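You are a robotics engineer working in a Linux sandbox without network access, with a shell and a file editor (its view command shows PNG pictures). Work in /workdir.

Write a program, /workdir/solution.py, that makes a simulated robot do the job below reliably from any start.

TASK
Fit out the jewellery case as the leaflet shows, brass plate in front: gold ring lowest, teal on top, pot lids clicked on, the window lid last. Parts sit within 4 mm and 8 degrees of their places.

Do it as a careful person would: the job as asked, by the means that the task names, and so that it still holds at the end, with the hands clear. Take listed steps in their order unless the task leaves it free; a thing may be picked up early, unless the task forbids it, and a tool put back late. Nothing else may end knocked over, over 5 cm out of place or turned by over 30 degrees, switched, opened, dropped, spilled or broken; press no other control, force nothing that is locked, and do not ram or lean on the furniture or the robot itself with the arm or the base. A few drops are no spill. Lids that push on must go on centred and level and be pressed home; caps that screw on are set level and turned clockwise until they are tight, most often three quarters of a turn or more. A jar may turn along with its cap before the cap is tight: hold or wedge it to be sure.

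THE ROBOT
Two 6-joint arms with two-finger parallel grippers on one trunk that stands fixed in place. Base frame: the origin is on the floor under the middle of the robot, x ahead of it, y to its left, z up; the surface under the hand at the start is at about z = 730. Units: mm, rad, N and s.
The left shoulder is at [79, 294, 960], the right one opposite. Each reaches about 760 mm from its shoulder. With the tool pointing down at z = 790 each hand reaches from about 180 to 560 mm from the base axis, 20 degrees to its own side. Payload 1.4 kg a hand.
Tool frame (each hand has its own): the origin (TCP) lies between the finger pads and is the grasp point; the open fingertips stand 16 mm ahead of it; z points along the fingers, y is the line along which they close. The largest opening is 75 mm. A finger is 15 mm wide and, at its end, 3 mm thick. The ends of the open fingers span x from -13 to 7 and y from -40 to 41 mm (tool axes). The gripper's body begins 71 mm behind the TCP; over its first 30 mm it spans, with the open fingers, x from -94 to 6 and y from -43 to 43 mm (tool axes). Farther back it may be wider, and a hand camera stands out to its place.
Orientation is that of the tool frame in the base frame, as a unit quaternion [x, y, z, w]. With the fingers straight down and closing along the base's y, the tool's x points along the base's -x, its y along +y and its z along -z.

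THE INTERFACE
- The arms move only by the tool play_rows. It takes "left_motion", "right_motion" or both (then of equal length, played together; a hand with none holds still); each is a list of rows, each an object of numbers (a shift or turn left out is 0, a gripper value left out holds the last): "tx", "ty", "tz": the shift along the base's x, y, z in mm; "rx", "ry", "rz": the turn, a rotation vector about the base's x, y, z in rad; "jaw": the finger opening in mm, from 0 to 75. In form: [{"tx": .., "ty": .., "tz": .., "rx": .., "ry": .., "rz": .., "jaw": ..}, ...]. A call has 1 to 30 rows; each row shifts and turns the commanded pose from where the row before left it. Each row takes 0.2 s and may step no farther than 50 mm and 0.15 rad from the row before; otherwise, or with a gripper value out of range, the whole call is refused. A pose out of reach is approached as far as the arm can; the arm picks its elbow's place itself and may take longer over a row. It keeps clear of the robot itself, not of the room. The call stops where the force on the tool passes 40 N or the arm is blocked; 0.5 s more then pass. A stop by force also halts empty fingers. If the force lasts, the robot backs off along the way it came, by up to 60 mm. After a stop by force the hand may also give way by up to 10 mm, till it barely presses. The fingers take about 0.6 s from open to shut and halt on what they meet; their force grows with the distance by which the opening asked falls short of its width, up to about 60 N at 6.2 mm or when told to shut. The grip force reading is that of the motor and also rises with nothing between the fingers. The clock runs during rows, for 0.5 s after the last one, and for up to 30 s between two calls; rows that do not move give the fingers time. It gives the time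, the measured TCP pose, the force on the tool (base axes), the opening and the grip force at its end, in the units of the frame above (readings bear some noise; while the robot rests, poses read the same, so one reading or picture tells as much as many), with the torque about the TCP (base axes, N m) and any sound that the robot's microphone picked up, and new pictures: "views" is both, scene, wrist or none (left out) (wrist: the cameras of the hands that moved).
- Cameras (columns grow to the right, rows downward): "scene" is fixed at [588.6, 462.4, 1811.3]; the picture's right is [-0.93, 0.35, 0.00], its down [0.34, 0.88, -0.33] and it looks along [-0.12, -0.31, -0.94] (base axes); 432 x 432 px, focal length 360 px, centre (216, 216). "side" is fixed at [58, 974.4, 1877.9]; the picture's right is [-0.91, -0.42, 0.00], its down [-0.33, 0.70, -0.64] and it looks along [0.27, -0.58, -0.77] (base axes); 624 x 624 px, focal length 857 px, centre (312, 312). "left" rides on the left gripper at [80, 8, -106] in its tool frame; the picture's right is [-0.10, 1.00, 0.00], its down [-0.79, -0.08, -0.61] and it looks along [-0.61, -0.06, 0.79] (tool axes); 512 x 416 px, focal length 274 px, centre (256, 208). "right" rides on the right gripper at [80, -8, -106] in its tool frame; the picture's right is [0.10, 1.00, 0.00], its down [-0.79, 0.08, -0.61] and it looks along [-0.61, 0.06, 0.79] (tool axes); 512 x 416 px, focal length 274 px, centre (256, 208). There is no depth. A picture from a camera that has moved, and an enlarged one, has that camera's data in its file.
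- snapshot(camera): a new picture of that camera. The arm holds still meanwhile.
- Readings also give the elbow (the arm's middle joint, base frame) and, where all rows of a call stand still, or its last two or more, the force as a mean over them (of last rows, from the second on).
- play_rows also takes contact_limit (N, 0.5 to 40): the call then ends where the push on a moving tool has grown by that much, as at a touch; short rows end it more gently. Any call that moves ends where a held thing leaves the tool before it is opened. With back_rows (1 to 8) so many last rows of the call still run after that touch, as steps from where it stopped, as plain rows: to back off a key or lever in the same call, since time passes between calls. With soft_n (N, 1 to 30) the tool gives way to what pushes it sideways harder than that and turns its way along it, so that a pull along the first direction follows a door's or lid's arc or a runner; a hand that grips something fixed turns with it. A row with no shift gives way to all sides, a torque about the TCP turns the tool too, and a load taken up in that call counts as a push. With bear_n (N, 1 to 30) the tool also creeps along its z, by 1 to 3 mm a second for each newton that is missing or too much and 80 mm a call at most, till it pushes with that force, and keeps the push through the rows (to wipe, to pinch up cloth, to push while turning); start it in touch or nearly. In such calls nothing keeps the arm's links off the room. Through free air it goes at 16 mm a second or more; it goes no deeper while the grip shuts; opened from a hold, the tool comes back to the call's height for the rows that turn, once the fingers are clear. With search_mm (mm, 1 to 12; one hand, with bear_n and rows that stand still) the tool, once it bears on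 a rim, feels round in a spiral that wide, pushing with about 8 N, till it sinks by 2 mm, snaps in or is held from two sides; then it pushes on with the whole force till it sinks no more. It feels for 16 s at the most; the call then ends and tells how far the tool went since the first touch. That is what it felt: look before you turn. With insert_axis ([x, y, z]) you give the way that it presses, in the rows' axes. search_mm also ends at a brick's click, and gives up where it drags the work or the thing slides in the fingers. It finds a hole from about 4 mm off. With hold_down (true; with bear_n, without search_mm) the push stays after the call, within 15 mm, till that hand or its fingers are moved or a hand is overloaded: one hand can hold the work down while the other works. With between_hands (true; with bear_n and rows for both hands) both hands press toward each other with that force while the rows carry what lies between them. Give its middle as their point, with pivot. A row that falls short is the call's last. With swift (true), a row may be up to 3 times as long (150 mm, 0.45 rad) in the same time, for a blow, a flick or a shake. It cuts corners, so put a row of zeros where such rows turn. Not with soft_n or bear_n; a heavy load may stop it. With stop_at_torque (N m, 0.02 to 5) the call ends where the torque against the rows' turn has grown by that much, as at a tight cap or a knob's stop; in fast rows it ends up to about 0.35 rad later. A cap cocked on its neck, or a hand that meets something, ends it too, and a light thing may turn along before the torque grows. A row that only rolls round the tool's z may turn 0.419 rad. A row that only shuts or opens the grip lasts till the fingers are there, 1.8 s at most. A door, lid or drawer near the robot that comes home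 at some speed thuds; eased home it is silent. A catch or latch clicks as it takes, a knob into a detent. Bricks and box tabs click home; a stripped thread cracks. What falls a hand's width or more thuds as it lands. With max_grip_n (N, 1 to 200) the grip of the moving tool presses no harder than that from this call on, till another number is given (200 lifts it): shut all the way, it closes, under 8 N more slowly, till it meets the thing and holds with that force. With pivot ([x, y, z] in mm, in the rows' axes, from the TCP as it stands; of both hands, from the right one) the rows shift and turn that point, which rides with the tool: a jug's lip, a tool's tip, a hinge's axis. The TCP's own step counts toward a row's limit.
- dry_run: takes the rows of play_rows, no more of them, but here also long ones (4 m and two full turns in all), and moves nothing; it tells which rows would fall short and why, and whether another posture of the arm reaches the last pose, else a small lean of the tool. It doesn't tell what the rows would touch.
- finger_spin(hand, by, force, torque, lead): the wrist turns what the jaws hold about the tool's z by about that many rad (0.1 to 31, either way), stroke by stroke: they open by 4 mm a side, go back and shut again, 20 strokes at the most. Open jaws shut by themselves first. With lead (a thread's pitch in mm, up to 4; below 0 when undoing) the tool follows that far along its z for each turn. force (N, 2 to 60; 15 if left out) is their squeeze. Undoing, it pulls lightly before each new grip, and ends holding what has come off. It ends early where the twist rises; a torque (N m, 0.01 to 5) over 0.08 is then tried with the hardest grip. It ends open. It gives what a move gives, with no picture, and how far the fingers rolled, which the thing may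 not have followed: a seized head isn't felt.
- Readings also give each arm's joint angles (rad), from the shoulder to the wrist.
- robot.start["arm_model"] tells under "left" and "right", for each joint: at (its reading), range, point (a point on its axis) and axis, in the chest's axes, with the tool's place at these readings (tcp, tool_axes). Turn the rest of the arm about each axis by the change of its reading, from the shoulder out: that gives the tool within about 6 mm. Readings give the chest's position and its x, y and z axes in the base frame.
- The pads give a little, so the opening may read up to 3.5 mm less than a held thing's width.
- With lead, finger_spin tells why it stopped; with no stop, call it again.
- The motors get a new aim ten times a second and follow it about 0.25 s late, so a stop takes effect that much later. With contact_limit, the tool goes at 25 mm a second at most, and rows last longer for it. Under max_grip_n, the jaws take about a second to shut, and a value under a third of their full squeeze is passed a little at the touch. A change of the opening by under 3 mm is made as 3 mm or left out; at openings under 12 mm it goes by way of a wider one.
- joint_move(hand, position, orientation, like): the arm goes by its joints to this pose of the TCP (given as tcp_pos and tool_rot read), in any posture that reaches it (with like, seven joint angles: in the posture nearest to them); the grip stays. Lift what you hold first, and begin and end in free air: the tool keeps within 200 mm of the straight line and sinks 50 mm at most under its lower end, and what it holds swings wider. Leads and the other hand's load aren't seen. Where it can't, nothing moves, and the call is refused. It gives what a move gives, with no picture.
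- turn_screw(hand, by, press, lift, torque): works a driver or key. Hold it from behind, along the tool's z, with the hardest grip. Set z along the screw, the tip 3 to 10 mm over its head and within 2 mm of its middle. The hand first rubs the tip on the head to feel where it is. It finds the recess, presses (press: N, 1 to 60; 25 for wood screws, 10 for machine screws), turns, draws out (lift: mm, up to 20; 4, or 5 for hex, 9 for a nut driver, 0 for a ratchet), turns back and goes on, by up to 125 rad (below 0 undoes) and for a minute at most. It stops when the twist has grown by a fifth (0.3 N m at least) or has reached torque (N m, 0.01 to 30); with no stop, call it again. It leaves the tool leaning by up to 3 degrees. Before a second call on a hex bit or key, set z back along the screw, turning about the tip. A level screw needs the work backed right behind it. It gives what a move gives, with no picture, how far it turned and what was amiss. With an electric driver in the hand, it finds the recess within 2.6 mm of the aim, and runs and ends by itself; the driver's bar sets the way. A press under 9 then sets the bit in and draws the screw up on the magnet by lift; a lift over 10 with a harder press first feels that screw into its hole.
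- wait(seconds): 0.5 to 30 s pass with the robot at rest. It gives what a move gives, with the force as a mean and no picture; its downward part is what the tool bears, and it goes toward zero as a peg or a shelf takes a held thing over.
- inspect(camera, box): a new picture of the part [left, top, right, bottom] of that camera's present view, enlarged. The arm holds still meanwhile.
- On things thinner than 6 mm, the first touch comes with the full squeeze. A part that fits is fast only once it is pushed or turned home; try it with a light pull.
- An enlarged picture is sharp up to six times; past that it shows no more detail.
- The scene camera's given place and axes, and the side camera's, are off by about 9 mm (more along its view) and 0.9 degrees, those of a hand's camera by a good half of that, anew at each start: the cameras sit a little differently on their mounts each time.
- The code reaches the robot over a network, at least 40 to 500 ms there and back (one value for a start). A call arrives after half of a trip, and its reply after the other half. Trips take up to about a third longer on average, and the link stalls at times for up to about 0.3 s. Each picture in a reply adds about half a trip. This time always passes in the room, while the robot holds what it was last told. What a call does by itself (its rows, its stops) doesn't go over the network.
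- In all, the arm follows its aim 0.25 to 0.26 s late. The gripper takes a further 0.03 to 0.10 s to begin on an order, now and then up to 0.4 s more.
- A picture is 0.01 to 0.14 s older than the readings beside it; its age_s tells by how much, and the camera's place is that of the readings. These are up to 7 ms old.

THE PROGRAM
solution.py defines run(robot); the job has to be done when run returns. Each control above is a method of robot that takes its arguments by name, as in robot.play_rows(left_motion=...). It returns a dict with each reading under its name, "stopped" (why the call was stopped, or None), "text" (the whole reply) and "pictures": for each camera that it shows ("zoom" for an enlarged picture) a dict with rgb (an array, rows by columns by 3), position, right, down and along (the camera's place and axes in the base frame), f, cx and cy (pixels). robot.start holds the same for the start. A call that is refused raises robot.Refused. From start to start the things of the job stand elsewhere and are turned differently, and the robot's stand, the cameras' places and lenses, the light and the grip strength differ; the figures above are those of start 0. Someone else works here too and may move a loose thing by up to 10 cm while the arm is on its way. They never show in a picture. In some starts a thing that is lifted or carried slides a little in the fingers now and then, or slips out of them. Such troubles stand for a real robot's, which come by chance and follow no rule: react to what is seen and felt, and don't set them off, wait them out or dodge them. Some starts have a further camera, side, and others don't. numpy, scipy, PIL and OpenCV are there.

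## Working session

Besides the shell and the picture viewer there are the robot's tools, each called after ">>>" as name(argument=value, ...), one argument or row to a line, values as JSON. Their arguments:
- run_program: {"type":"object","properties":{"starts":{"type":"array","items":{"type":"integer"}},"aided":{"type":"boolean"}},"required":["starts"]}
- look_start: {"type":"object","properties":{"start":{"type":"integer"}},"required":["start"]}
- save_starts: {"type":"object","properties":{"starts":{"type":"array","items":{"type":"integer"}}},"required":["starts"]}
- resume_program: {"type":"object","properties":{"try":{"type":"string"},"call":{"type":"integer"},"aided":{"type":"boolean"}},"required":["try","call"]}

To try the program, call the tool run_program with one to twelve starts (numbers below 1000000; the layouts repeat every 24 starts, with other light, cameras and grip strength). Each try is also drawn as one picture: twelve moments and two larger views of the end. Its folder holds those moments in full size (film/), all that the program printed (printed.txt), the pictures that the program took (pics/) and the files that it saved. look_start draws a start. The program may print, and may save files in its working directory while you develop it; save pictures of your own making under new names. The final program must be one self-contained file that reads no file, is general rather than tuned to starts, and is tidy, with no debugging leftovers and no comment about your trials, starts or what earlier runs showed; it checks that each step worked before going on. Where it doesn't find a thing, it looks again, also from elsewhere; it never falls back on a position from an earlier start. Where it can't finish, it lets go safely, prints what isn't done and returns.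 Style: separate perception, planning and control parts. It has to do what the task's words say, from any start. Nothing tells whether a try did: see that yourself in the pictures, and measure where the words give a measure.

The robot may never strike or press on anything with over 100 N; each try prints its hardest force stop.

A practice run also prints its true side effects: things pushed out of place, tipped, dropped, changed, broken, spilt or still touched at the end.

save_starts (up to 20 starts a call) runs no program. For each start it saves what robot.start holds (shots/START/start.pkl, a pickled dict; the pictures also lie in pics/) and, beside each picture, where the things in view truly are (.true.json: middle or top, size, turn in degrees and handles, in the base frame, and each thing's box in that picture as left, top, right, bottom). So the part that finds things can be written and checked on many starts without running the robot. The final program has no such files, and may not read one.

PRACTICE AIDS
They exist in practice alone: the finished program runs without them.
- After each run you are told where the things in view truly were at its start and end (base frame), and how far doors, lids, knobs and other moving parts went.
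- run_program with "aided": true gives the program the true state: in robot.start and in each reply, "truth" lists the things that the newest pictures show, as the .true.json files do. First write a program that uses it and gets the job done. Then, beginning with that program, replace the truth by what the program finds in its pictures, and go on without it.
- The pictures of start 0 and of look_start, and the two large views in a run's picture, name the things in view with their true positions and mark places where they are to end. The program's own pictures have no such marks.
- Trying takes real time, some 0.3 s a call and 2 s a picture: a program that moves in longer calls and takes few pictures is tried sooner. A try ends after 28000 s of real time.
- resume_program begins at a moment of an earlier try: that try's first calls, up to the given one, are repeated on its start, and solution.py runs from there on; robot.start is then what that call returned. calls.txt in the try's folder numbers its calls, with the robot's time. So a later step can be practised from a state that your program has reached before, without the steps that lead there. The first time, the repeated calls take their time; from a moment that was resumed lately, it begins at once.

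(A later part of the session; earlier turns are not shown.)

```bash
cd /workdir; ls; ls src dev runs | head -80; wc -l src/*.py; cat dev/mk.py dev/harness.py
```

```text
__pycache__
dev
exp
pics
runs
shots
solution.py
src
start0
tmp
dev:
data.py
dims.py
dims2.py
ed.py
f1.py
fing.py
fing2.py
harness.py
ks.py
lib.py
mk.py
mk.sh
plan24.py
t1.py
t2.py
t3.py
v1.py
v2.py
v3.py
v4.py

runs:
003_start2
004_start8
005_start21
006_start5
007_start0
008_start0
008_start1
008_start2
009_start7
009_start8
010_start23
011_start0
011_start1
012_start0
013_start0
013_start1
013_start2
014_start0
014_start13
014_start3
015_start0
016_start5
017_start0
017_start13
017_start9

src:
00_base.py
10_shapes.py
12_things.py
20_arm.py
22_calib.py
30_view.py
40_survey.py
50_plan.py
60_hand.py
70_job.py
  100 src/00_base.py
  217 src/10_shapes.py
  226 src/12_things.py
  117 src/20_arm.py
  101 src/22_calib.py
  178 src/30_view.py
  130 src/40_survey.py
  283 src/50_plan.py
  205 src/60_hand.py
  366 src/70_job.py
 1923 total
"""mk.py [stop=K] [from=RUN:K] [extra.py]  -> solution.py with the dev harness"""
import sys,glob,base64,zlib,pickle,py_compile
s=''.join(open(f).read() for f in sorted(glob.glob('/workdir/src/*.py')));stop=99;state='';extra=''
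for a in sys.argv[1:]:
    if a.startswith('stop='): stop=int(a[5:])
    elif a.startswith('from='):
        run,k=a[5:].split(':');run=glob.glob(f'/workdir/runs/{run}*')[0];raw=open(f'{run}/ck{k}.pkl','rb').read();state=base64.b64encode(zlib.compress(raw)).decode();print('resume',run,'call',pickle.loads(raw)['calls'])
    else: extra+=open(a).read()
open('/workdir/solution.py','w').write(s+open('/workdir/dev/harness.py').read()+f'\nSTOP={stop}\nSTATE={state!r}\n'+extra)
py_compile.compile('/workdir/solution.py',doraise=True)

import time,pickle,base64,traceback,zlib,os
np.set_printoptions(precision=1,suppress=True,linewidth=220,floatmode='fixed',sign=' ')
_out=open('out.txt','w');_t0=time.time();_kept=[];_R=None;os.makedirs('k',exist_ok=True)
def log(*a): print('%d|'%(_R.calls if _R else 0),*a,file=_out,flush=True)
class Proxy:
    def __init__(s,robot,start,calls): s.r=robot;s.start=start;s.Refused=robot.Refused;s.calls=calls;s.time=0;s.truth={}
    def __getattr__(s,n):
        def f(**k):
            s.calls+=1
            r=getattr(s.r,n)(**k);s.time=r.get('time',s.time)
            for p in (r.get('pictures') or {}).values(): p['call']=s.calls
            extra=[l for l in r['text'].split('\n') if not l.startswith(('left','right','time','chest','pictures')) and l.strip() and not l.startswith(('played all','picture'))]
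            if n not in('inspect','snapshot') and (r.get('stopped') or any(w in r['text'] for w in('sound','click','thud','short'))): log('   TEXT',r.get('stopped'),[e[:200] for e in extra],[k for k in r if 'sound' in k])
            if r.get('truth'): s.truth=r['truth']
            return r
        return f
_vi=View.__init__
def _vinit(s,picture,camera,hands=()): _vi(s,picture,camera,hands);s.call=picture.get('call',0)
View.__init__=_vinit
def keep(tag,views,bodies):
    ims=[]
    for v in views:
        im=np.ascontiguousarray(v.rgb[:,:,::-1])
        for b in bodies:
            if not v.sees(apply(b.pose,b.shape.ridges[::7,:3])).any(): continue
            for p in v.outline(b.shape,b.pose,[o for o in bodies if o is not b],spacing=6).pixels: cv2.circle(im,tuple(int(round(c*16)) for c in p),10,(0,255,255),-1,cv2.LINE_AA,4)
        cv2.putText(im,'%d %s'%(v.call,tag),(3,410),0,.5,(255,255,255),1);ims.append(im)
    while len(ims)>2 and len(ims)%3: ims.append(ims[0]*0)
    cv2.imwrite('k/%04d.jpg'%_R.calls,np.vstack([np.hstack(ims[i:i+3]) for i in range(0,len(ims),3)]),[1,88])
    _kept.append((tag,_R.calls,[(v.call,v.camera,v.focal,v.centre,[(h.pose,h.shape.gap) for h in v.hands]) for v in views],scene_state(_J.scene),[h.grasp and tuple(h.grasp) for h in _J.hands]))
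def describe(m,p,sc):
    t=p.pose@m.start@m.grasp.pose;g=(m.release if m.halt else destination(sc,p)@m.release)
    rel='halt(%d,%d)t%d'%(*g[:2,3],tilt_of(g)/DEG) if m.halt else 'h%d t%d'%(lowest(p.shape,m.release)+.5,tilt_of(m.release)/DEG+.5)
    mis=min(norm(difference(m.start@tw,np.eye(4))[3:]) for tw in p.kind.twins)/DEG
    return '%s w%d o%d s%d/%d%s %s c%.1f'%(m.hand.side[0].upper(),m.grasp.width,m.opening,np.arccos(-t[2,2])/DEG+.5,np.arccos(-(g@m.grasp.pose)[2,2])/DEG+.5,' mis%d'%mis if mis>1 else '',rel,m.cost)
def scene_state(sc): return dict(case=sc.case,table=sc.table,rack=sc.rack and sc.rack.pose,parts=[(p.name,p.place,p.pose,p.inside,[sc.parts.index(o) for o in p.onto],p.racked) for p in sc.parts])
def scene_from(st):
    sc=Scene(st['case']);sc.table=st['table'];sc.rack=None if st['rack'] is None else Body(RACK,st['rack']);pool=sc.parts;sc.parts=[]
    for name,place,pose,inside,onto,*racked in st['parts']:
        p=next(q for q in pool if q.name==name);pool.remove(p);p.pose=pose;p.inside=inside;p.racked=racked[0] if racked else 'divider' in name
        if p.kind is ROLL: p.place=place
        sc.parts.append(p)
    for p,t in zip(sc.parts,st['parts']): p.onto=[sc.parts[k] for k in t[4]]
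    return sc
def light(r): return {k:v for k,v in r.items() if k not in('pictures','truth')}
class Stop(Exception): pass
def checkpoint(job,part):
    if part.inside: return
    k=job.scene.parts.index(part)
    start=light(_R.start);start['pictures']={s:{a:b for a,b in _R.start['pictures'][s].items() if a!='rgb'} for s in('left','right')}
    st=dict(start=start,calls=_R.calls,scene=scene_state(job.scene),busy=[h in job.busy for h in job.hands],
            hands=[dict(heading=h.heading,motor=h.motor,aim=h.aim,slack=h.slack,reply=light(h.reply),dev=h.calibration.deviations,terms=h.friction.terms,spread=h.friction.spread) for h in job.hands])
    pickle.dump(st,open('ck%d.pkl'%k,'wb'));pickle.dump(_kept,open('kept.pkl','wb'))
    log('=== %d %s  sim %d real %d cpu %d'%(k,part.name,_R.time,time.time()-_t0,time.process_time()))
    if k>=STOP: raise Stop
def run(robot):
    global _R,_J
    st=pickle.loads(zlib.decompress(base64.b64decode(STATE))) if STATE else None
    if st:
        for p in st['start']['pictures'].values(): p['rgb']=np.zeros((416,512,3),np.uint8)
    _R=Proxy(robot,st['start'] if st else robot.start,st['calls'] if st else 0);_J=job=Job(_R)
    if st:
        job.scene=scene_from(st['scene']);job.busy={h for h,b in zip(job.hands,st['busy']) if b}
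        for h,d in zip(job.hands,st['hands']):
            h.motor,h.aim,h.slack,h.reply,h.picture=d['motor'],d['aim'],d['slack'],d['reply'],None;h.calibration.adopt(d['dev']);h.heading=d.get('heading',STILL);h.friction.terms,h.friction.spread=d['terms'],d['spread']
    try: experiment(job) if 'experiment' in globals() else job.finish() if hasattr(job,'finish') else job.do()
    except Stop: pass
    except Exception: log(traceback.format_exc());print(traceback.format_exc()[-300:])
    log('END sim %d real %d cpu %d'%(_R.time,time.time()-_t0,time.process_time()));pickle.dump(_kept,open('kept.pkl','wb'))
```

```bash
cd /workdir; cat src/00_base.py src/10_shapes.py src/12_things.py
```

```text
"""Fit out the jewellery case as its leaflet shows.

Lengths are in mm and angles in rad; poses are 4 x 4 matrices in the base frame.
The parts of the program, in order: geometry, models of the things and of the arms,
perception, planning, control, and the job itself.
"""
import copy
import itertools
from collections import namedtuple
from functools import cached_property

import cv2
import numpy as np
from scipy.ndimage import gaussian_filter1d
from scipy.optimize import least_squares
from scipy.spatial.transform import Rotation


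class Trouble(Exception):
    """A step did not work out."""


# ============================================================================ geometry

X, Y, Z = np.eye(3)
DEG = np.pi / 180
norm = np.linalg.norm


def frame(rotation=np.eye(3), origin=(0, 0, 0)):
    pose = np.eye(4)
    pose[:3, :3], pose[:3, 3] = rotation, origin
    return pose


def shift(vector):
    return frame(origin=vector)


def turn(vector, about=(0, 0, 0)):
    """The motion that turns by a rotation vector about a point."""
    rotation = Rotation.from_rotvec(vector).as_matrix()
    return frame(rotation, about - rotation @ about)


def inverse(pose):
    return frame(pose[:3, :3].T, -pose[:3, :3].T @ pose[:3, 3])


def apply(pose, points):
    """Points moved by one pose, or by each of many."""
    moved = np.asarray(points) @ np.swapaxes(pose[..., :3, :3], -1, -2)
    return moved + (pose[:, None, :3, 3] if pose.ndim == 3 else pose[:3, 3])


def nudged(pose, step):
    """The pose shifted by step[:3] and turned about its own origin by step[3:]."""
    return shift(step[:3]) @ turn(step[3:], pose[:3, 3]) @ pose


def difference(goal, pose):
    """The step for which nudged(pose, step) is the goal."""
    spin = Rotation.from_matrix(goal[:3, :3] @ pose[:3, :3].T).as_rotvec()
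    return np.r_[goal[:3, 3] - pose[:3, 3], spin]


def unit(vectors):
    return vectors / (norm(vectors, axis=-1, keepdims=True) + 1e-12)


def wrap(angle, period=2 * np.pi):
    return (angle + period / 2) % period - period / 2


def yaw_of(pose):
    return np.arctan2(pose[1, 0] - pose[0, 1], pose[0, 0] + pose[1, 1])


def tilt_of(pose):
    return np.arccos(np.clip(pose[2, 2], -1, 1))


def standing(x, y, z, yaw=0.0):
    return shift([x, y, z]) @ turn(Z * yaw)


def tool_axes(yaw, lean, side=0.0):
    """The tool pointing down, tipped outward toward the direction yaw, and then sideways."""
    return turn(Z * yaw) @ turn(-Y * lean) @ turn(X * side) @ turn(Y * np.pi)


def grid(*axes):
    return np.stack(np.meshgrid(*axes, indexing='ij'), -1).reshape(-1, len(axes))


def span(half, step):
    """Evenly spaced values from -half to half that include zero."""
    count = int(half / step + 1e-6)
    return np.arange(-count, count + 1) * step


# ============================================================================ models of the things

class Shape:
    """A rigid shape with its origin in the middle of its foot.

    Its solid is a union of rounded blocks and of tubes about z. What a camera can see of it is
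    listed as ridges: points along a line, the line's direction, and the radius with which the
    surface curves round that line (zero for a sharp edge).
    """

    STEP = 2.0

    def __init__(self):
        self.blocks, self.tubes = [], []
        self.ridges = np.zeros((0, 7))

    def _add(self, points, tangents, radius):
        points, tangents = np.broadcast_arrays(np.atleast_2d(points), np.atleast_2d(tangents))
        self.ridges = np.vstack([self.ridges, np.c_[points, unit(tangents), np.full(len(points), radius)]])
        return self

    def line(self, *corners, radius=0.0):
        for a, b in itertools.pairwise(np.array(corners, float)):
            count = max(1, int(norm(b - a) / self.STEP))
            self._add(a + np.outer(np.arange(count) + 0.5, b - a) / count, b - a, radius)
        return self

    def arc(self, centre, size, first=X, second=Y, angle=2 * np.pi, radius=0.0):
        count = max(8, int(size * angle / self.STEP * 1.5))
        angles = (np.arange(count)[:, None] + 0.5) * angle / count
        return self._add(centre + size * (np.cos(angles) * first + np.sin(angles) * second),
                         np.cos(angles) * second - np.sin(angles) * first, radius)

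    def circle(self, size, z, radius=0.0):
        return self.arc(Z * z, size, radius=radius)

    def ball(self, centre, radius):
        return self._add(centre, grid(*[span(1, 1)] * 3)[14:], radius)

    def rectangle(self, x, y, z):
        return self.line((-x, -y, z), (x, -y, z), (x, y, z), (-x, y, z), (-x, -y, z))

    def block(self, low, high, radius=0.0, edges=False):
        low, high = np.minimum(low, high) + radius, np.maximum(low, high) - radius
        self.blocks.append(((low + high) / 2, (high - low) / 2, radius))
        if edges:
            corners = grid(*zip(low, high))
            for a, b in itertools.combinations(corners, 2):
                if np.count_nonzero(a - b) == 1:
                    self.line(a, b, radius=radius)
            for corner in corners if radius else ():
                self.ball(corner, radius)
        return self

    def tube(self, inner, outer, bottom, top):
        self.tubes.append((inner or -outer, outer, bottom, top))
        return self.line(Z * bottom, Z * top, radius=outer)

    def bounds(self):
        corners = [centre + sign * (half + radius) for centre, half, radius in self.blocks for sign in (-1, 1)]
        corners += [corner for _, r, low, high in self.tubes for corner in ((-r, -r, low), (r, r, high))]
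        corners = np.array(corners, float).reshape(-1, 3)
        return corners.min(0, initial=np.inf), corners.max(0, initial=-np.inf)

    @cached_property
    def core(self):
        """Some points that are spread through the solid."""
        low, high = self.bounds()
        points = np.random.default_rng(0).uniform(low, high, (1500, 3))
        return points[self.distance(points) < -0.7][:70]

    @cached_property
    def hull(self):
        """Points on the sharp edges and round the rounded ones, to judge how far the shape extends."""
        points = grid(*np.linspace(*self.bounds(), 9).T)
        slopes = np.stack([self.distance(points + 0.1 * axis) - self.distance(points - 0.1 * axis) for axis in np.eye(3)], -1)
        distance = self.distance(points)
        return (points - unit(slopes) * distance[:, None])[distance > -0.01][::2]

    def hides(self, points, eye):
        """Which points the solid hides from an eye."""
        if self.tubes or any(radius for _, _, radius in self.blocks):
            return _ray_depth(self, points, eye) < -0.25
        hidden = np.zeros(len(points), bool)
        for centre, half, _ in self.blocks:
            enter, leave = _crossing(points, eye, centre - half + 0.1, centre + half - 0.1)
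            hidden |= enter < leave
        return hidden

    def distance(self, points):
        """Signed distance of points from the solid."""
        nearest = np.full(points.shape[:-1], np.inf)
        for centre, half, radius in self.blocks:
            nearest = np.minimum(nearest, _box_distance(np.abs(points - centre) - half) - radius)
        if self.tubes:
            flat = np.stack([norm(points[..., :2], axis=-1), points[..., 2]], -1)
            for inner, outer, bottom, top in self.tubes:
                beyond = np.maximum((inner, bottom) - flat, flat - (outer, top))
                nearest = np.minimum(nearest, _box_distance(beyond))
        return nearest


def _box_distance(beyond):
    outside = np.maximum(beyond, 0)
    return np.sqrt(np.einsum('...i,...i', outside, outside)) + np.minimum(beyond.max(-1), 0)


def _crossing(points, eye, low, high):
    """At what shares of the way from each point to the eye that way enters and leaves a box."""
    way = eye - points + 1e-9
    a, b = (low - points) / way, (high - points) / way
    return np.minimum(a, b).max(-1, initial=0), np.maximum(a, b).min(-1, initial=1)


def _ray_depth(shape, points, eye):
    """The least signed distance from a shape on the way from each point to the eye."""
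    low, high = shape.bounds()
    enter, leave = _crossing(points, eye, low - 1, high + 1)
    depth, near = np.full(len(points), np.inf), enter < leave
    shares = enter[near, None] + (leave - enter)[near, None] * np.linspace(0, 1, 32) ** 1.5
    depth[near] = shape.distance(points[near, None] + shares[..., None] * (eye - points[near, None])).min(-1)
    return depth


class Body:
    """A shape at a pose."""

    def __init__(self, shape, pose):
        self.shape, self.pose = shape, pose
        self.low, self.high = shape.bounds()

    def hides(self, points, eye):
        back = inverse(self.pose)
        return self.shape.hides(apply(back, points), apply(back, eye))

    def distance(self, points, within):
        """Signed distance of points from the body; exact only for those that are within a margin."""
        local = apply(inverse(self.pose), points)
        near = ((local > self.low - within) & (local < self.high + within)).all(-1)
        out = np.full(near.shape, float(within))
        out[near] = np.minimum(self.shape.distance(local[near]), within)
        return out


class Assembly:
    """Bodies that are fitted to a picture as one shape."""

    def __init__(self, bodies):
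        self.bodies = bodies
        self.ridges = np.vstack([np.c_[apply(body.pose, body.shape.ridges[:, :3]), body.shape.ridges[:, 3:6] @ body.pose[:3, :3].T,
                                       body.shape.ridges[:, 6]] for body in bodies])

    @cached_property
    def core(self):
        return np.stack([apply(body.pose, body.shape.core[:30]) for body in self.bodies], 1).reshape(-1, 3)

    def bounds(self):
        return self.ridges[:, :3].min(0), self.ridges[:, :3].max(0)

    def hides(self, points, eye):
        hidden = np.zeros(len(points), bool)
        for body in self.bodies:
            hidden[~hidden] = body.hides(points[~hidden], eye)
        return hidden


class Gripper:
    """The hand at one opening, in the tool frame."""

    # Along a finger: z, x of its back edge, and its inner and outer face beyond half the opening.
    PROFILE = np.array([[-71, -94, 2.7, 26], [-54, -94, 2.7, 25.5], [-50, -80, 2.5, 23.8], [-38, -57, 1.9, 18.7],
                        [-28, -42.8, 1.4, 14.5], [-16, -32.7, 0.8, 9.5], [-9, -26.8, 0.45, 7.05],
                        [-2, -20.85, 0.1, 5.95], [8, -12.7, 0, 4.15], [15.8, -5.2, 0, 2.75]])
    FRONT, TIP = 6.0, 15.8

    def __init__(self, gap):
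        self.gap = gap

    def bounds(self):
        return np.array([-94, -66, -150]), np.array([self.FRONT, 66, self.TIP])

    def hides(self, points, eye):
        return _ray_depth(self, points, eye) < 1.0

    def distance(self, points):
        x, y, z = np.moveaxis(points, -1, 0)
        back, inner, outer = (np.interp(z, self.PROFILE[:, 0], column) for column in self.PROFILE.T[1:])
        side = np.abs(y) - self.gap / 2
        fingers = np.max([x - self.FRONT, back - x, z - self.TIP, -72 - z, inner - side, side - outer], axis=0)
        housing = np.max([x - self.FRONT, -94 - x, z + 53, np.abs(y) - 45], axis=0)
        return np.minimum(fingers, housing)

    def edges(self):
        """The edges of the open fingers that the hand's own camera sees."""
        shape = Shape()
        z, back, inner, outer = self.PROFILE[3:].T
        for sign in (1, -1):
            def y(beyond):
                return sign * (self.gap / 2 + beyond)
            shape.line(*zip(np.full(len(z), self.FRONT), y(outer), z), (self.FRONT, y(0), self.TIP),
                       *list(zip(back, y(inner), z))[:0:-1])
            shape.line((self.FRONT, y(0.2), 0), (self.FRONT, y(2.75), -38))
        return shape

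    def skin(self):
        """Points that cover the fingers, the housing, the wrist and the camera."""
        z = np.r_[np.arange(self.TIP, -20, -4), np.arange(-22, -72, -8)]
        back, inner, outer = (np.interp(z, self.PROFILE[:, 0], column) for column in self.PROFILE.T[1:])
        points = [np.c_[self.FRONT + share * (back - self.FRONT), sign * (self.gap / 2 + face), z]
                  for share in (0, 0.25, 0.5, 0.75, 1) for face in (inner, outer) for sign in (1, -1)]
        points.append(grid(np.linspace(-94, self.FRONT, 6), span(45, 15), [-54, -90]))
        points.append(grid([-75, -44, -13], [-30, 0, 30], [-130, -180, -230, -270]))
        points.append(grid([20, 45], [-12, 12], [-112]))
        points.append(grid([70, 85, 100], [-22, 0, 22], [-100, -115, -132]))
        return np.vstack(points)



MAT = 736.0

# The case frame: x away from the brass plate, y to the left, z up from the underside.
INNER_X, INNER_Y, FLOOR, RIB_TOP, RIM = 77.0, 112.0, 6.0, 34.0, 55.7
CROSSING, CELL_X, CELL_Y = 38.17, 39.75, 76.33
POT_SEATS = {'white': (-CELL_X, CELL_Y), 'red': (-CELL_X, 0), 'green': (-CELL_X, -CELL_Y)}
POST_SEAT = (CELL_X, 0)
RACK_SLOTS = (40, 0, -40)


def _case():
    shape = Shape().rectangle(85, 120, 0).rectangle(85, 120, RIM)
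    shape.rectangle(INNER_X, INNER_Y, FLOOR).rectangle(INNER_X, INNER_Y, RIM)
    shape.block((-85, -120, 0), (85, 120, FLOOR))
    for sign in (1, -1):
        shape.block((sign * INNER_X, -120, 0), (sign * 85, 120, RIM))
        shape.block((-85, sign * INNER_Y, 0), (85, sign * 120, RIM))
        for side in (1, -1):
            shape.line((side * 85, sign * 120, 0), (side * 85, sign * 120, RIM))
            shape.block((side * 3.1, sign * (INNER_Y - 3), 0), (side * 6.1, sign * INNER_Y, RIB_TOP))
            for y in (CROSSING, -CROSSING):
                shape.block((sign * (INNER_X - 3), y + side * 3.1, 0), (sign * INNER_X, y + side * 6.1, RIB_TOP))
    for seat in [*POT_SEATS.values(), POST_SEAT]:
        shape.arc(np.r_[seat, 7.6], 24.4, radius=1.4)
    return shape


def _divider(half, notches, mouth):
    """A plate along x with notches that run from its middle height to the edge at the height mouth."""
    shape = Shape().block((-half, -2.5, 0), (half, 2.5, 34), edges=True)
    for x, y in itertools.product(notches, (2.5, -2.5)):
        shape.line((x - 3, y, mouth), (x - 3, y, 17), (x + 3, y, 17), (x + 3, y, mouth))
        shape.line((x + 1.2 * y, -2.5, mouth), (x + 1.2 * y, 2.5, mouth))
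    return shape


def _rack():
    shape = Shape()
    for near, far in ((-60, -43.2), (-36.8, -3.2), (3.2, 36.8), (43.2, 60)):
        shape.block((near, -61, 0), (far, 61, 13.5), edges=True)
    return shape


def _roll():
    shape = Shape().block((-35.5, -10.5, 0), (35.5, 10.5, 25.5)).block((-35.5, -10.5, 2), (35.5, 10.5, 36), 10.5)
    shape.line((-35.5, 0, 25.5), (35.5, 0, 25.5), radius=10.5).rectangle(35.4, 10.4, 0.1)
    for sign in (1, -1):
        shape.arc(np.array([sign * 35.4, 0, 25.5]), 10.4, Y, Z, np.pi)
        for y in (10.4, -10.4):
            shape.line((sign * 35.4, y, 0), (sign * 35.4, y, 25.5))
    return shape


def _window_lid():
    shape = Shape().rectangle(85, 120, 7).rectangle(85, 120, 15).rectangle(63.2, 98.2, 15)
    for sign in (1, -1):
        shape.block((sign * 85, -120, 7), (sign * 63.2, 120, 15)).block((-85, sign * 120, 7), (85, sign * 98.2, 15))
        shape.block((sign * 76, -111, 0), (sign * 70, 111, 7)).block((-76, sign * 111, 0), (76, sign * 105, 7))
    return shape.tube(0, 11.4, 27.3, 38.6).circle(11.3, 38.7).circle(11.3, 27.3).tube(0, 5.7, 14, 27.3)


CASE, RACK = _case(), _rack()

Grasp = namedtuple('Grasp', 'pose width cost')


def pinches(width, tips, yaw=0.0, cost=0.0):
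    """Grasps from above at every lean, with the fingertips at each of the given points."""
    return [Grasp(shift(tip) @ tool_axes(yaw, lean) @ shift([-np.clip(10 * lean, -2, 2), 0, -Gripper.TIP]), width, cost)
            for tip in tips for lean in np.r_[np.arange(-30, 46, 7.5), 50, 55, 60] * DEG]


def pinches_round(width, centre, axes, cost):
    """Grasps of a middle point from all sides, closing along the y of the given axes."""
    return [Grasp(shift(centre) @ axes @ turn(Y * lean) @ turn(Z * flip) @ shift(-10 * Z), width, cost)
            for lean in np.arange(0, 360, 10) * DEG for flip in (0, np.pi)]


def rocked(edge, degrees, cost):
    """Poses tipped either way over a lower edge along x, from which a thing falls back on its foot."""
    return [(turn(-X * sign * angle * DEG, np.array(edge) * [1, sign, 1]), cost * angle)
            for angle in degrees for sign in (1, -1)]


def raised(variants, heights):
    """The variants, and each of them let go from some mm higher."""
    return [(shift(Z * height) @ pose, cost + 0.25 * height) for pose, cost in variants for height in (0, *heights)]


UPRIGHT = [(np.eye(4), 0.0)]


class Kind:
    """A kind of part and how it is handled.

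    order: into how many equal turns about z its symmetry divides.
    releases: poses, relative to its place, in which it may be let go, each with a cost.
    gates: heights over that pose at which it is lined up before it goes lower.
    play: how well it has to be lined up there: along its x and y, and about z.
    rests: the ways it may lie on the table.
    wobble: how far it may lean there.
    """

    def __init__(self, shape, order, grasps=(), gates=(), play=None, releases=UPRIGHT, rests=(np.eye(4),), wobble=0.02, squeeze=30, watched=False):
        self.shape, self.grasps, self.gates, self.play, self.releases = shape, grasps, gates, play, releases
        self.rests, self.wobble, self.squeeze, self.watched, self.round = rests, wobble, squeeze, watched, order > 2
        self.twins = np.array([turn(Z * 2 * np.pi * k / order) for k in range(order)])
        self.radius = norm(shape.ridges[:, :2], axis=1).max() + shape.ridges[:, 6].max() * (not self.round)

    @property
    def tolerance(self):
        """How exactly the part is to be lined up: along and about the axes of the base."""
        tilt = np.clip(0.7 / self.radius, 0.006, 0.02)
        return np.array([*self.play[:2], 1.0, tilt, tilt, min(self.play[2], 0.1)])


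LONG_DIVIDER = Kind(_divider(111.5, [CROSSING, -CROSSING], 34), 2,
                    pinches(5, [(0, 0, 19)]) + pinches(5, [(x, 0, 19) for x in (18, -18)], cost=0.3)
                    + pinches(5, [(x, 0, 19) for x in (58, -58)], cost=1.5),
                    [54, 32], (0.4, 0.4, 0.003),
                    UPRIGHT + [(shift(Z * (28 - 1 / (angle * DEG))) @ turn(X * sign * angle * DEG), angle)
                               for angle in (2.5, 4, 5.5, 7, 9) for sign in (1, -1)], squeeze=55, watched=True)
SHORT_DIVIDER = Kind(_divider(76.5, [0], 0), 2, pinches(5, [(x, 0, 19) for x in (17, -17, 24, -24)]),
                     [54, 32], (0.4, 0.4, 0.004), squeeze=55, watched=True)
PILLOW = Kind(Shape().block((-31, -22, 0), (31, 22, 36.2), 10.4, edges=True), 2,
              pinches(44, [(0, 0, 16)]) + pinches(62, [(0, 0, 18)], np.pi / 2, cost=0.5)
              + pinches(44, [(-8, 0, 21)], cost=2) + pinches(62, [(0, -3, 21)], np.pi / 2, cost=2.5),
              [54], (1.0, 1.0, 0.02), raised(UPRIGHT + rocked((0, 11.6, 10.4), (8, 16, 24), 0.08), (6, 12, 18)), wobble=0.08)
ROLL = Kind(_roll(), 2,
            pinches(21, [(0, 0, 18), (0, 0, 22)]) + pinches(21, [(x, 0, 20) for x in (12, -12)], cost=0.3)
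            + pinches(21, [(-20, 0, 21)], cost=1.5) + pinches(71, [(0, -2, 23), (0, -2, 27)], np.pi / 2, cost=4)
            + pinches_round(71, (0, 0, 17), turn(Z * np.pi / 2), 3) + pinches_round(36, (0, 0, 18), turn(X * np.pi / 2), 1),
            [54], (0.6, 0.6, 0.01), raised(UPRIGHT + rocked((0, 10.5, 0), (8, 13, 18), 0.06), (4, 8, 12, 16)),
            (np.eye(4), shift([0, 18, 10.5]) @ turn(X * np.pi / 2)), 0.08)
POST = Kind(Shape().tube(0, 22, 0, 7.5).tube(0, 7.5, 7.5, 40).circle(21.9, 7.4).circle(21.9, 0.1).circle(7.5, 7.5).circle(4.4, 44),
            24, pinches(15, [(0, 0, 22)]), [54, 8], (0.6, 0.6, 9), rests=(np.eye(4), turn(X * 0.26)), wobble=0.08)
RING = Kind(Shape().tube(9, 12, 0.7, 8.3).circle(12, 8.3).circle(12, 0.7).circle(9, 8.3).circle(9, 0.7),
            24, pinches(24, [(0, 0, 2.8)]), [42], (0.9, 0.9, 9), raised(UPRIGHT, (4, 8, 12)))
POT = Kind(Shape().tube(19, 22, 0, 32).tube(0, 21, 0, 3).circle(22, 31.8).circle(19, 31.8).circle(22, 0),
           24, pinches(44, [(0, 0, 16), (0, 0, 21)]), [54, 8], (0.6, 0.6, 9))
POT_LID = Kind(Shape().tube(0, 22, 6, 14).tube(0, 18.2, 0, 6).circle(22, 13.9).circle(22, 6).circle(18.1, 0.4).circle(6.6, 14),
               24, pinches(44, [(0, 0, 7.8)]), [10], (0.45, 0.45, 9), watched=True)
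WINDOW_LID = Kind(_window_lid(), 2, [grasp for yaw in np.arange(12) * np.pi / 12 for grasp in pinches(22.8, [(0, 0, 26)], yaw)],
                  [11], (0.6, 0.6, 0.004), squeeze=55, watched=True)


class Part:
    """One part: where it belongs in the case, and where it was last seen."""

    def __init__(self, name, kind, colour, place, onto=()):
        self.name, self.kind, self.shape, self.colour, self.place, self.onto = name, kind, kind.shape, colour, place, onto
        self.pose = None
        self.inside = self.racked = False

    @property
    def body(self):
        return Body(self.shape, self.pose)


def leaflet_steps():
    """All parts, in the order in which the leaflet puts them in."""
    across = np.pi / 2
    parts = [Part('long divider', LONG_DIVIDER, 'pine', standing(0, 0, FLOOR, across))]
    parts += [Part('short divider', SHORT_DIVIDER, 'pine', standing(0, y, FLOOR)) for y in (-CROSSING, CROSSING)]
    post = Part('ring post', POST, 'black', standing(*POST_SEAT, FLOOR))
    parts += [Part('pillow', PILLOW, 'blue', standing(CELL_X, -CELL_Y, FLOOR, across)), post]
    parts += [Part('ring roll', ROLL, 'pink', standing(CELL_X, CELL_Y + y, FLOOR)) for y in (22, -21.3, 0.3)]
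    parts += [Part(f'{colour} ring', RING, colour, standing(*POST_SEAT, FLOOR + 7.5 + 9 * level), [post])
              for level, colour in enumerate(('gold', 'silver', 'teal'))]
    pots = [Part(f'{colour} pot', POT, colour, standing(*seat, FLOOR)) for colour, seat in list(POT_SEATS.items())[::-1]]
    parts += pots + [Part(f'{pot.name} lid', POT_LID, pot.colour, shift(26 * Z) @ pot.place, [pot]) for pot in pots]
    return parts + [Part('window lid', WINDOW_LID, 'walnut', standing(0, 0, RIM - 7))]


class Scene:
    """What is known of the table: the case, the parts, and what else must not be touched."""

    def __init__(self, case):
        self.case, self.table = case, case.copy()
        self.parts, self.rack = leaflet_steps(), None

    def add_rack(self, pose):
        self.rack = Body(RACK, pose)
        for part, x in zip(self.parts, RACK_SLOTS):
            part.pose, part.racked = pose @ standing(x, 0, 5, np.pi / 2), True

    def loaded_rack(self):
        """The rack and the dividers in it as one part."""
        back = inverse(self.rack.pose)
        shape = Assembly([Body(RACK, np.eye(4))] + [Body(part.shape, back @ part.pose) for part in self.parts if part.racked])
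        rack = Part('divider rack', Kind(shape, 1), 'pine', None)
        rack.pose = self.rack.pose
        return rack

    def move_rack(self, pose):
        for part in self.parts:
            if part.racked:
                part.pose = pose @ inverse(self.rack.pose) @ part.pose
        self.rack = Body(RACK, pose)

    def move_case(self, pose):
        """Put the case, with all that is in it, at a new pose."""
        for part in self.parts:
            if part.inside:
                part.pose = pose @ inverse(self.case) @ part.pose
        self.case = pose

    def within_case(self, pose):
        return (np.abs(apply(inverse(self.case), pose[:3, 3])[:2]) < (85, 120)).all()

    def bodies(self, but=None):
        known = [part.body for part in self.parts if part.pose is not None and part is not but]
        return [Body(CASE, self.case), *known, *filter(None, [self.rack])]

    def filled_case(self, but=None):
        """The case and its contents as one shape."""
        back = inverse(self.case)
        return Assembly([Body(CASE, np.eye(4))] + [Body(part.shape, back @ part.pose)
                                                   for part in self.parts if part.inside and part is not but])

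    def leaflet_room(self, points):
        """How far points are from the leaflet, which leans back on its stand behind the case."""
        x, y, z = np.moveaxis(apply(inverse(self.table), points), -1, 0)
        return np.max([0.88 * (138 + 0.5 * z - x), y - 265, -225 - y, z - 290], axis=0)
```

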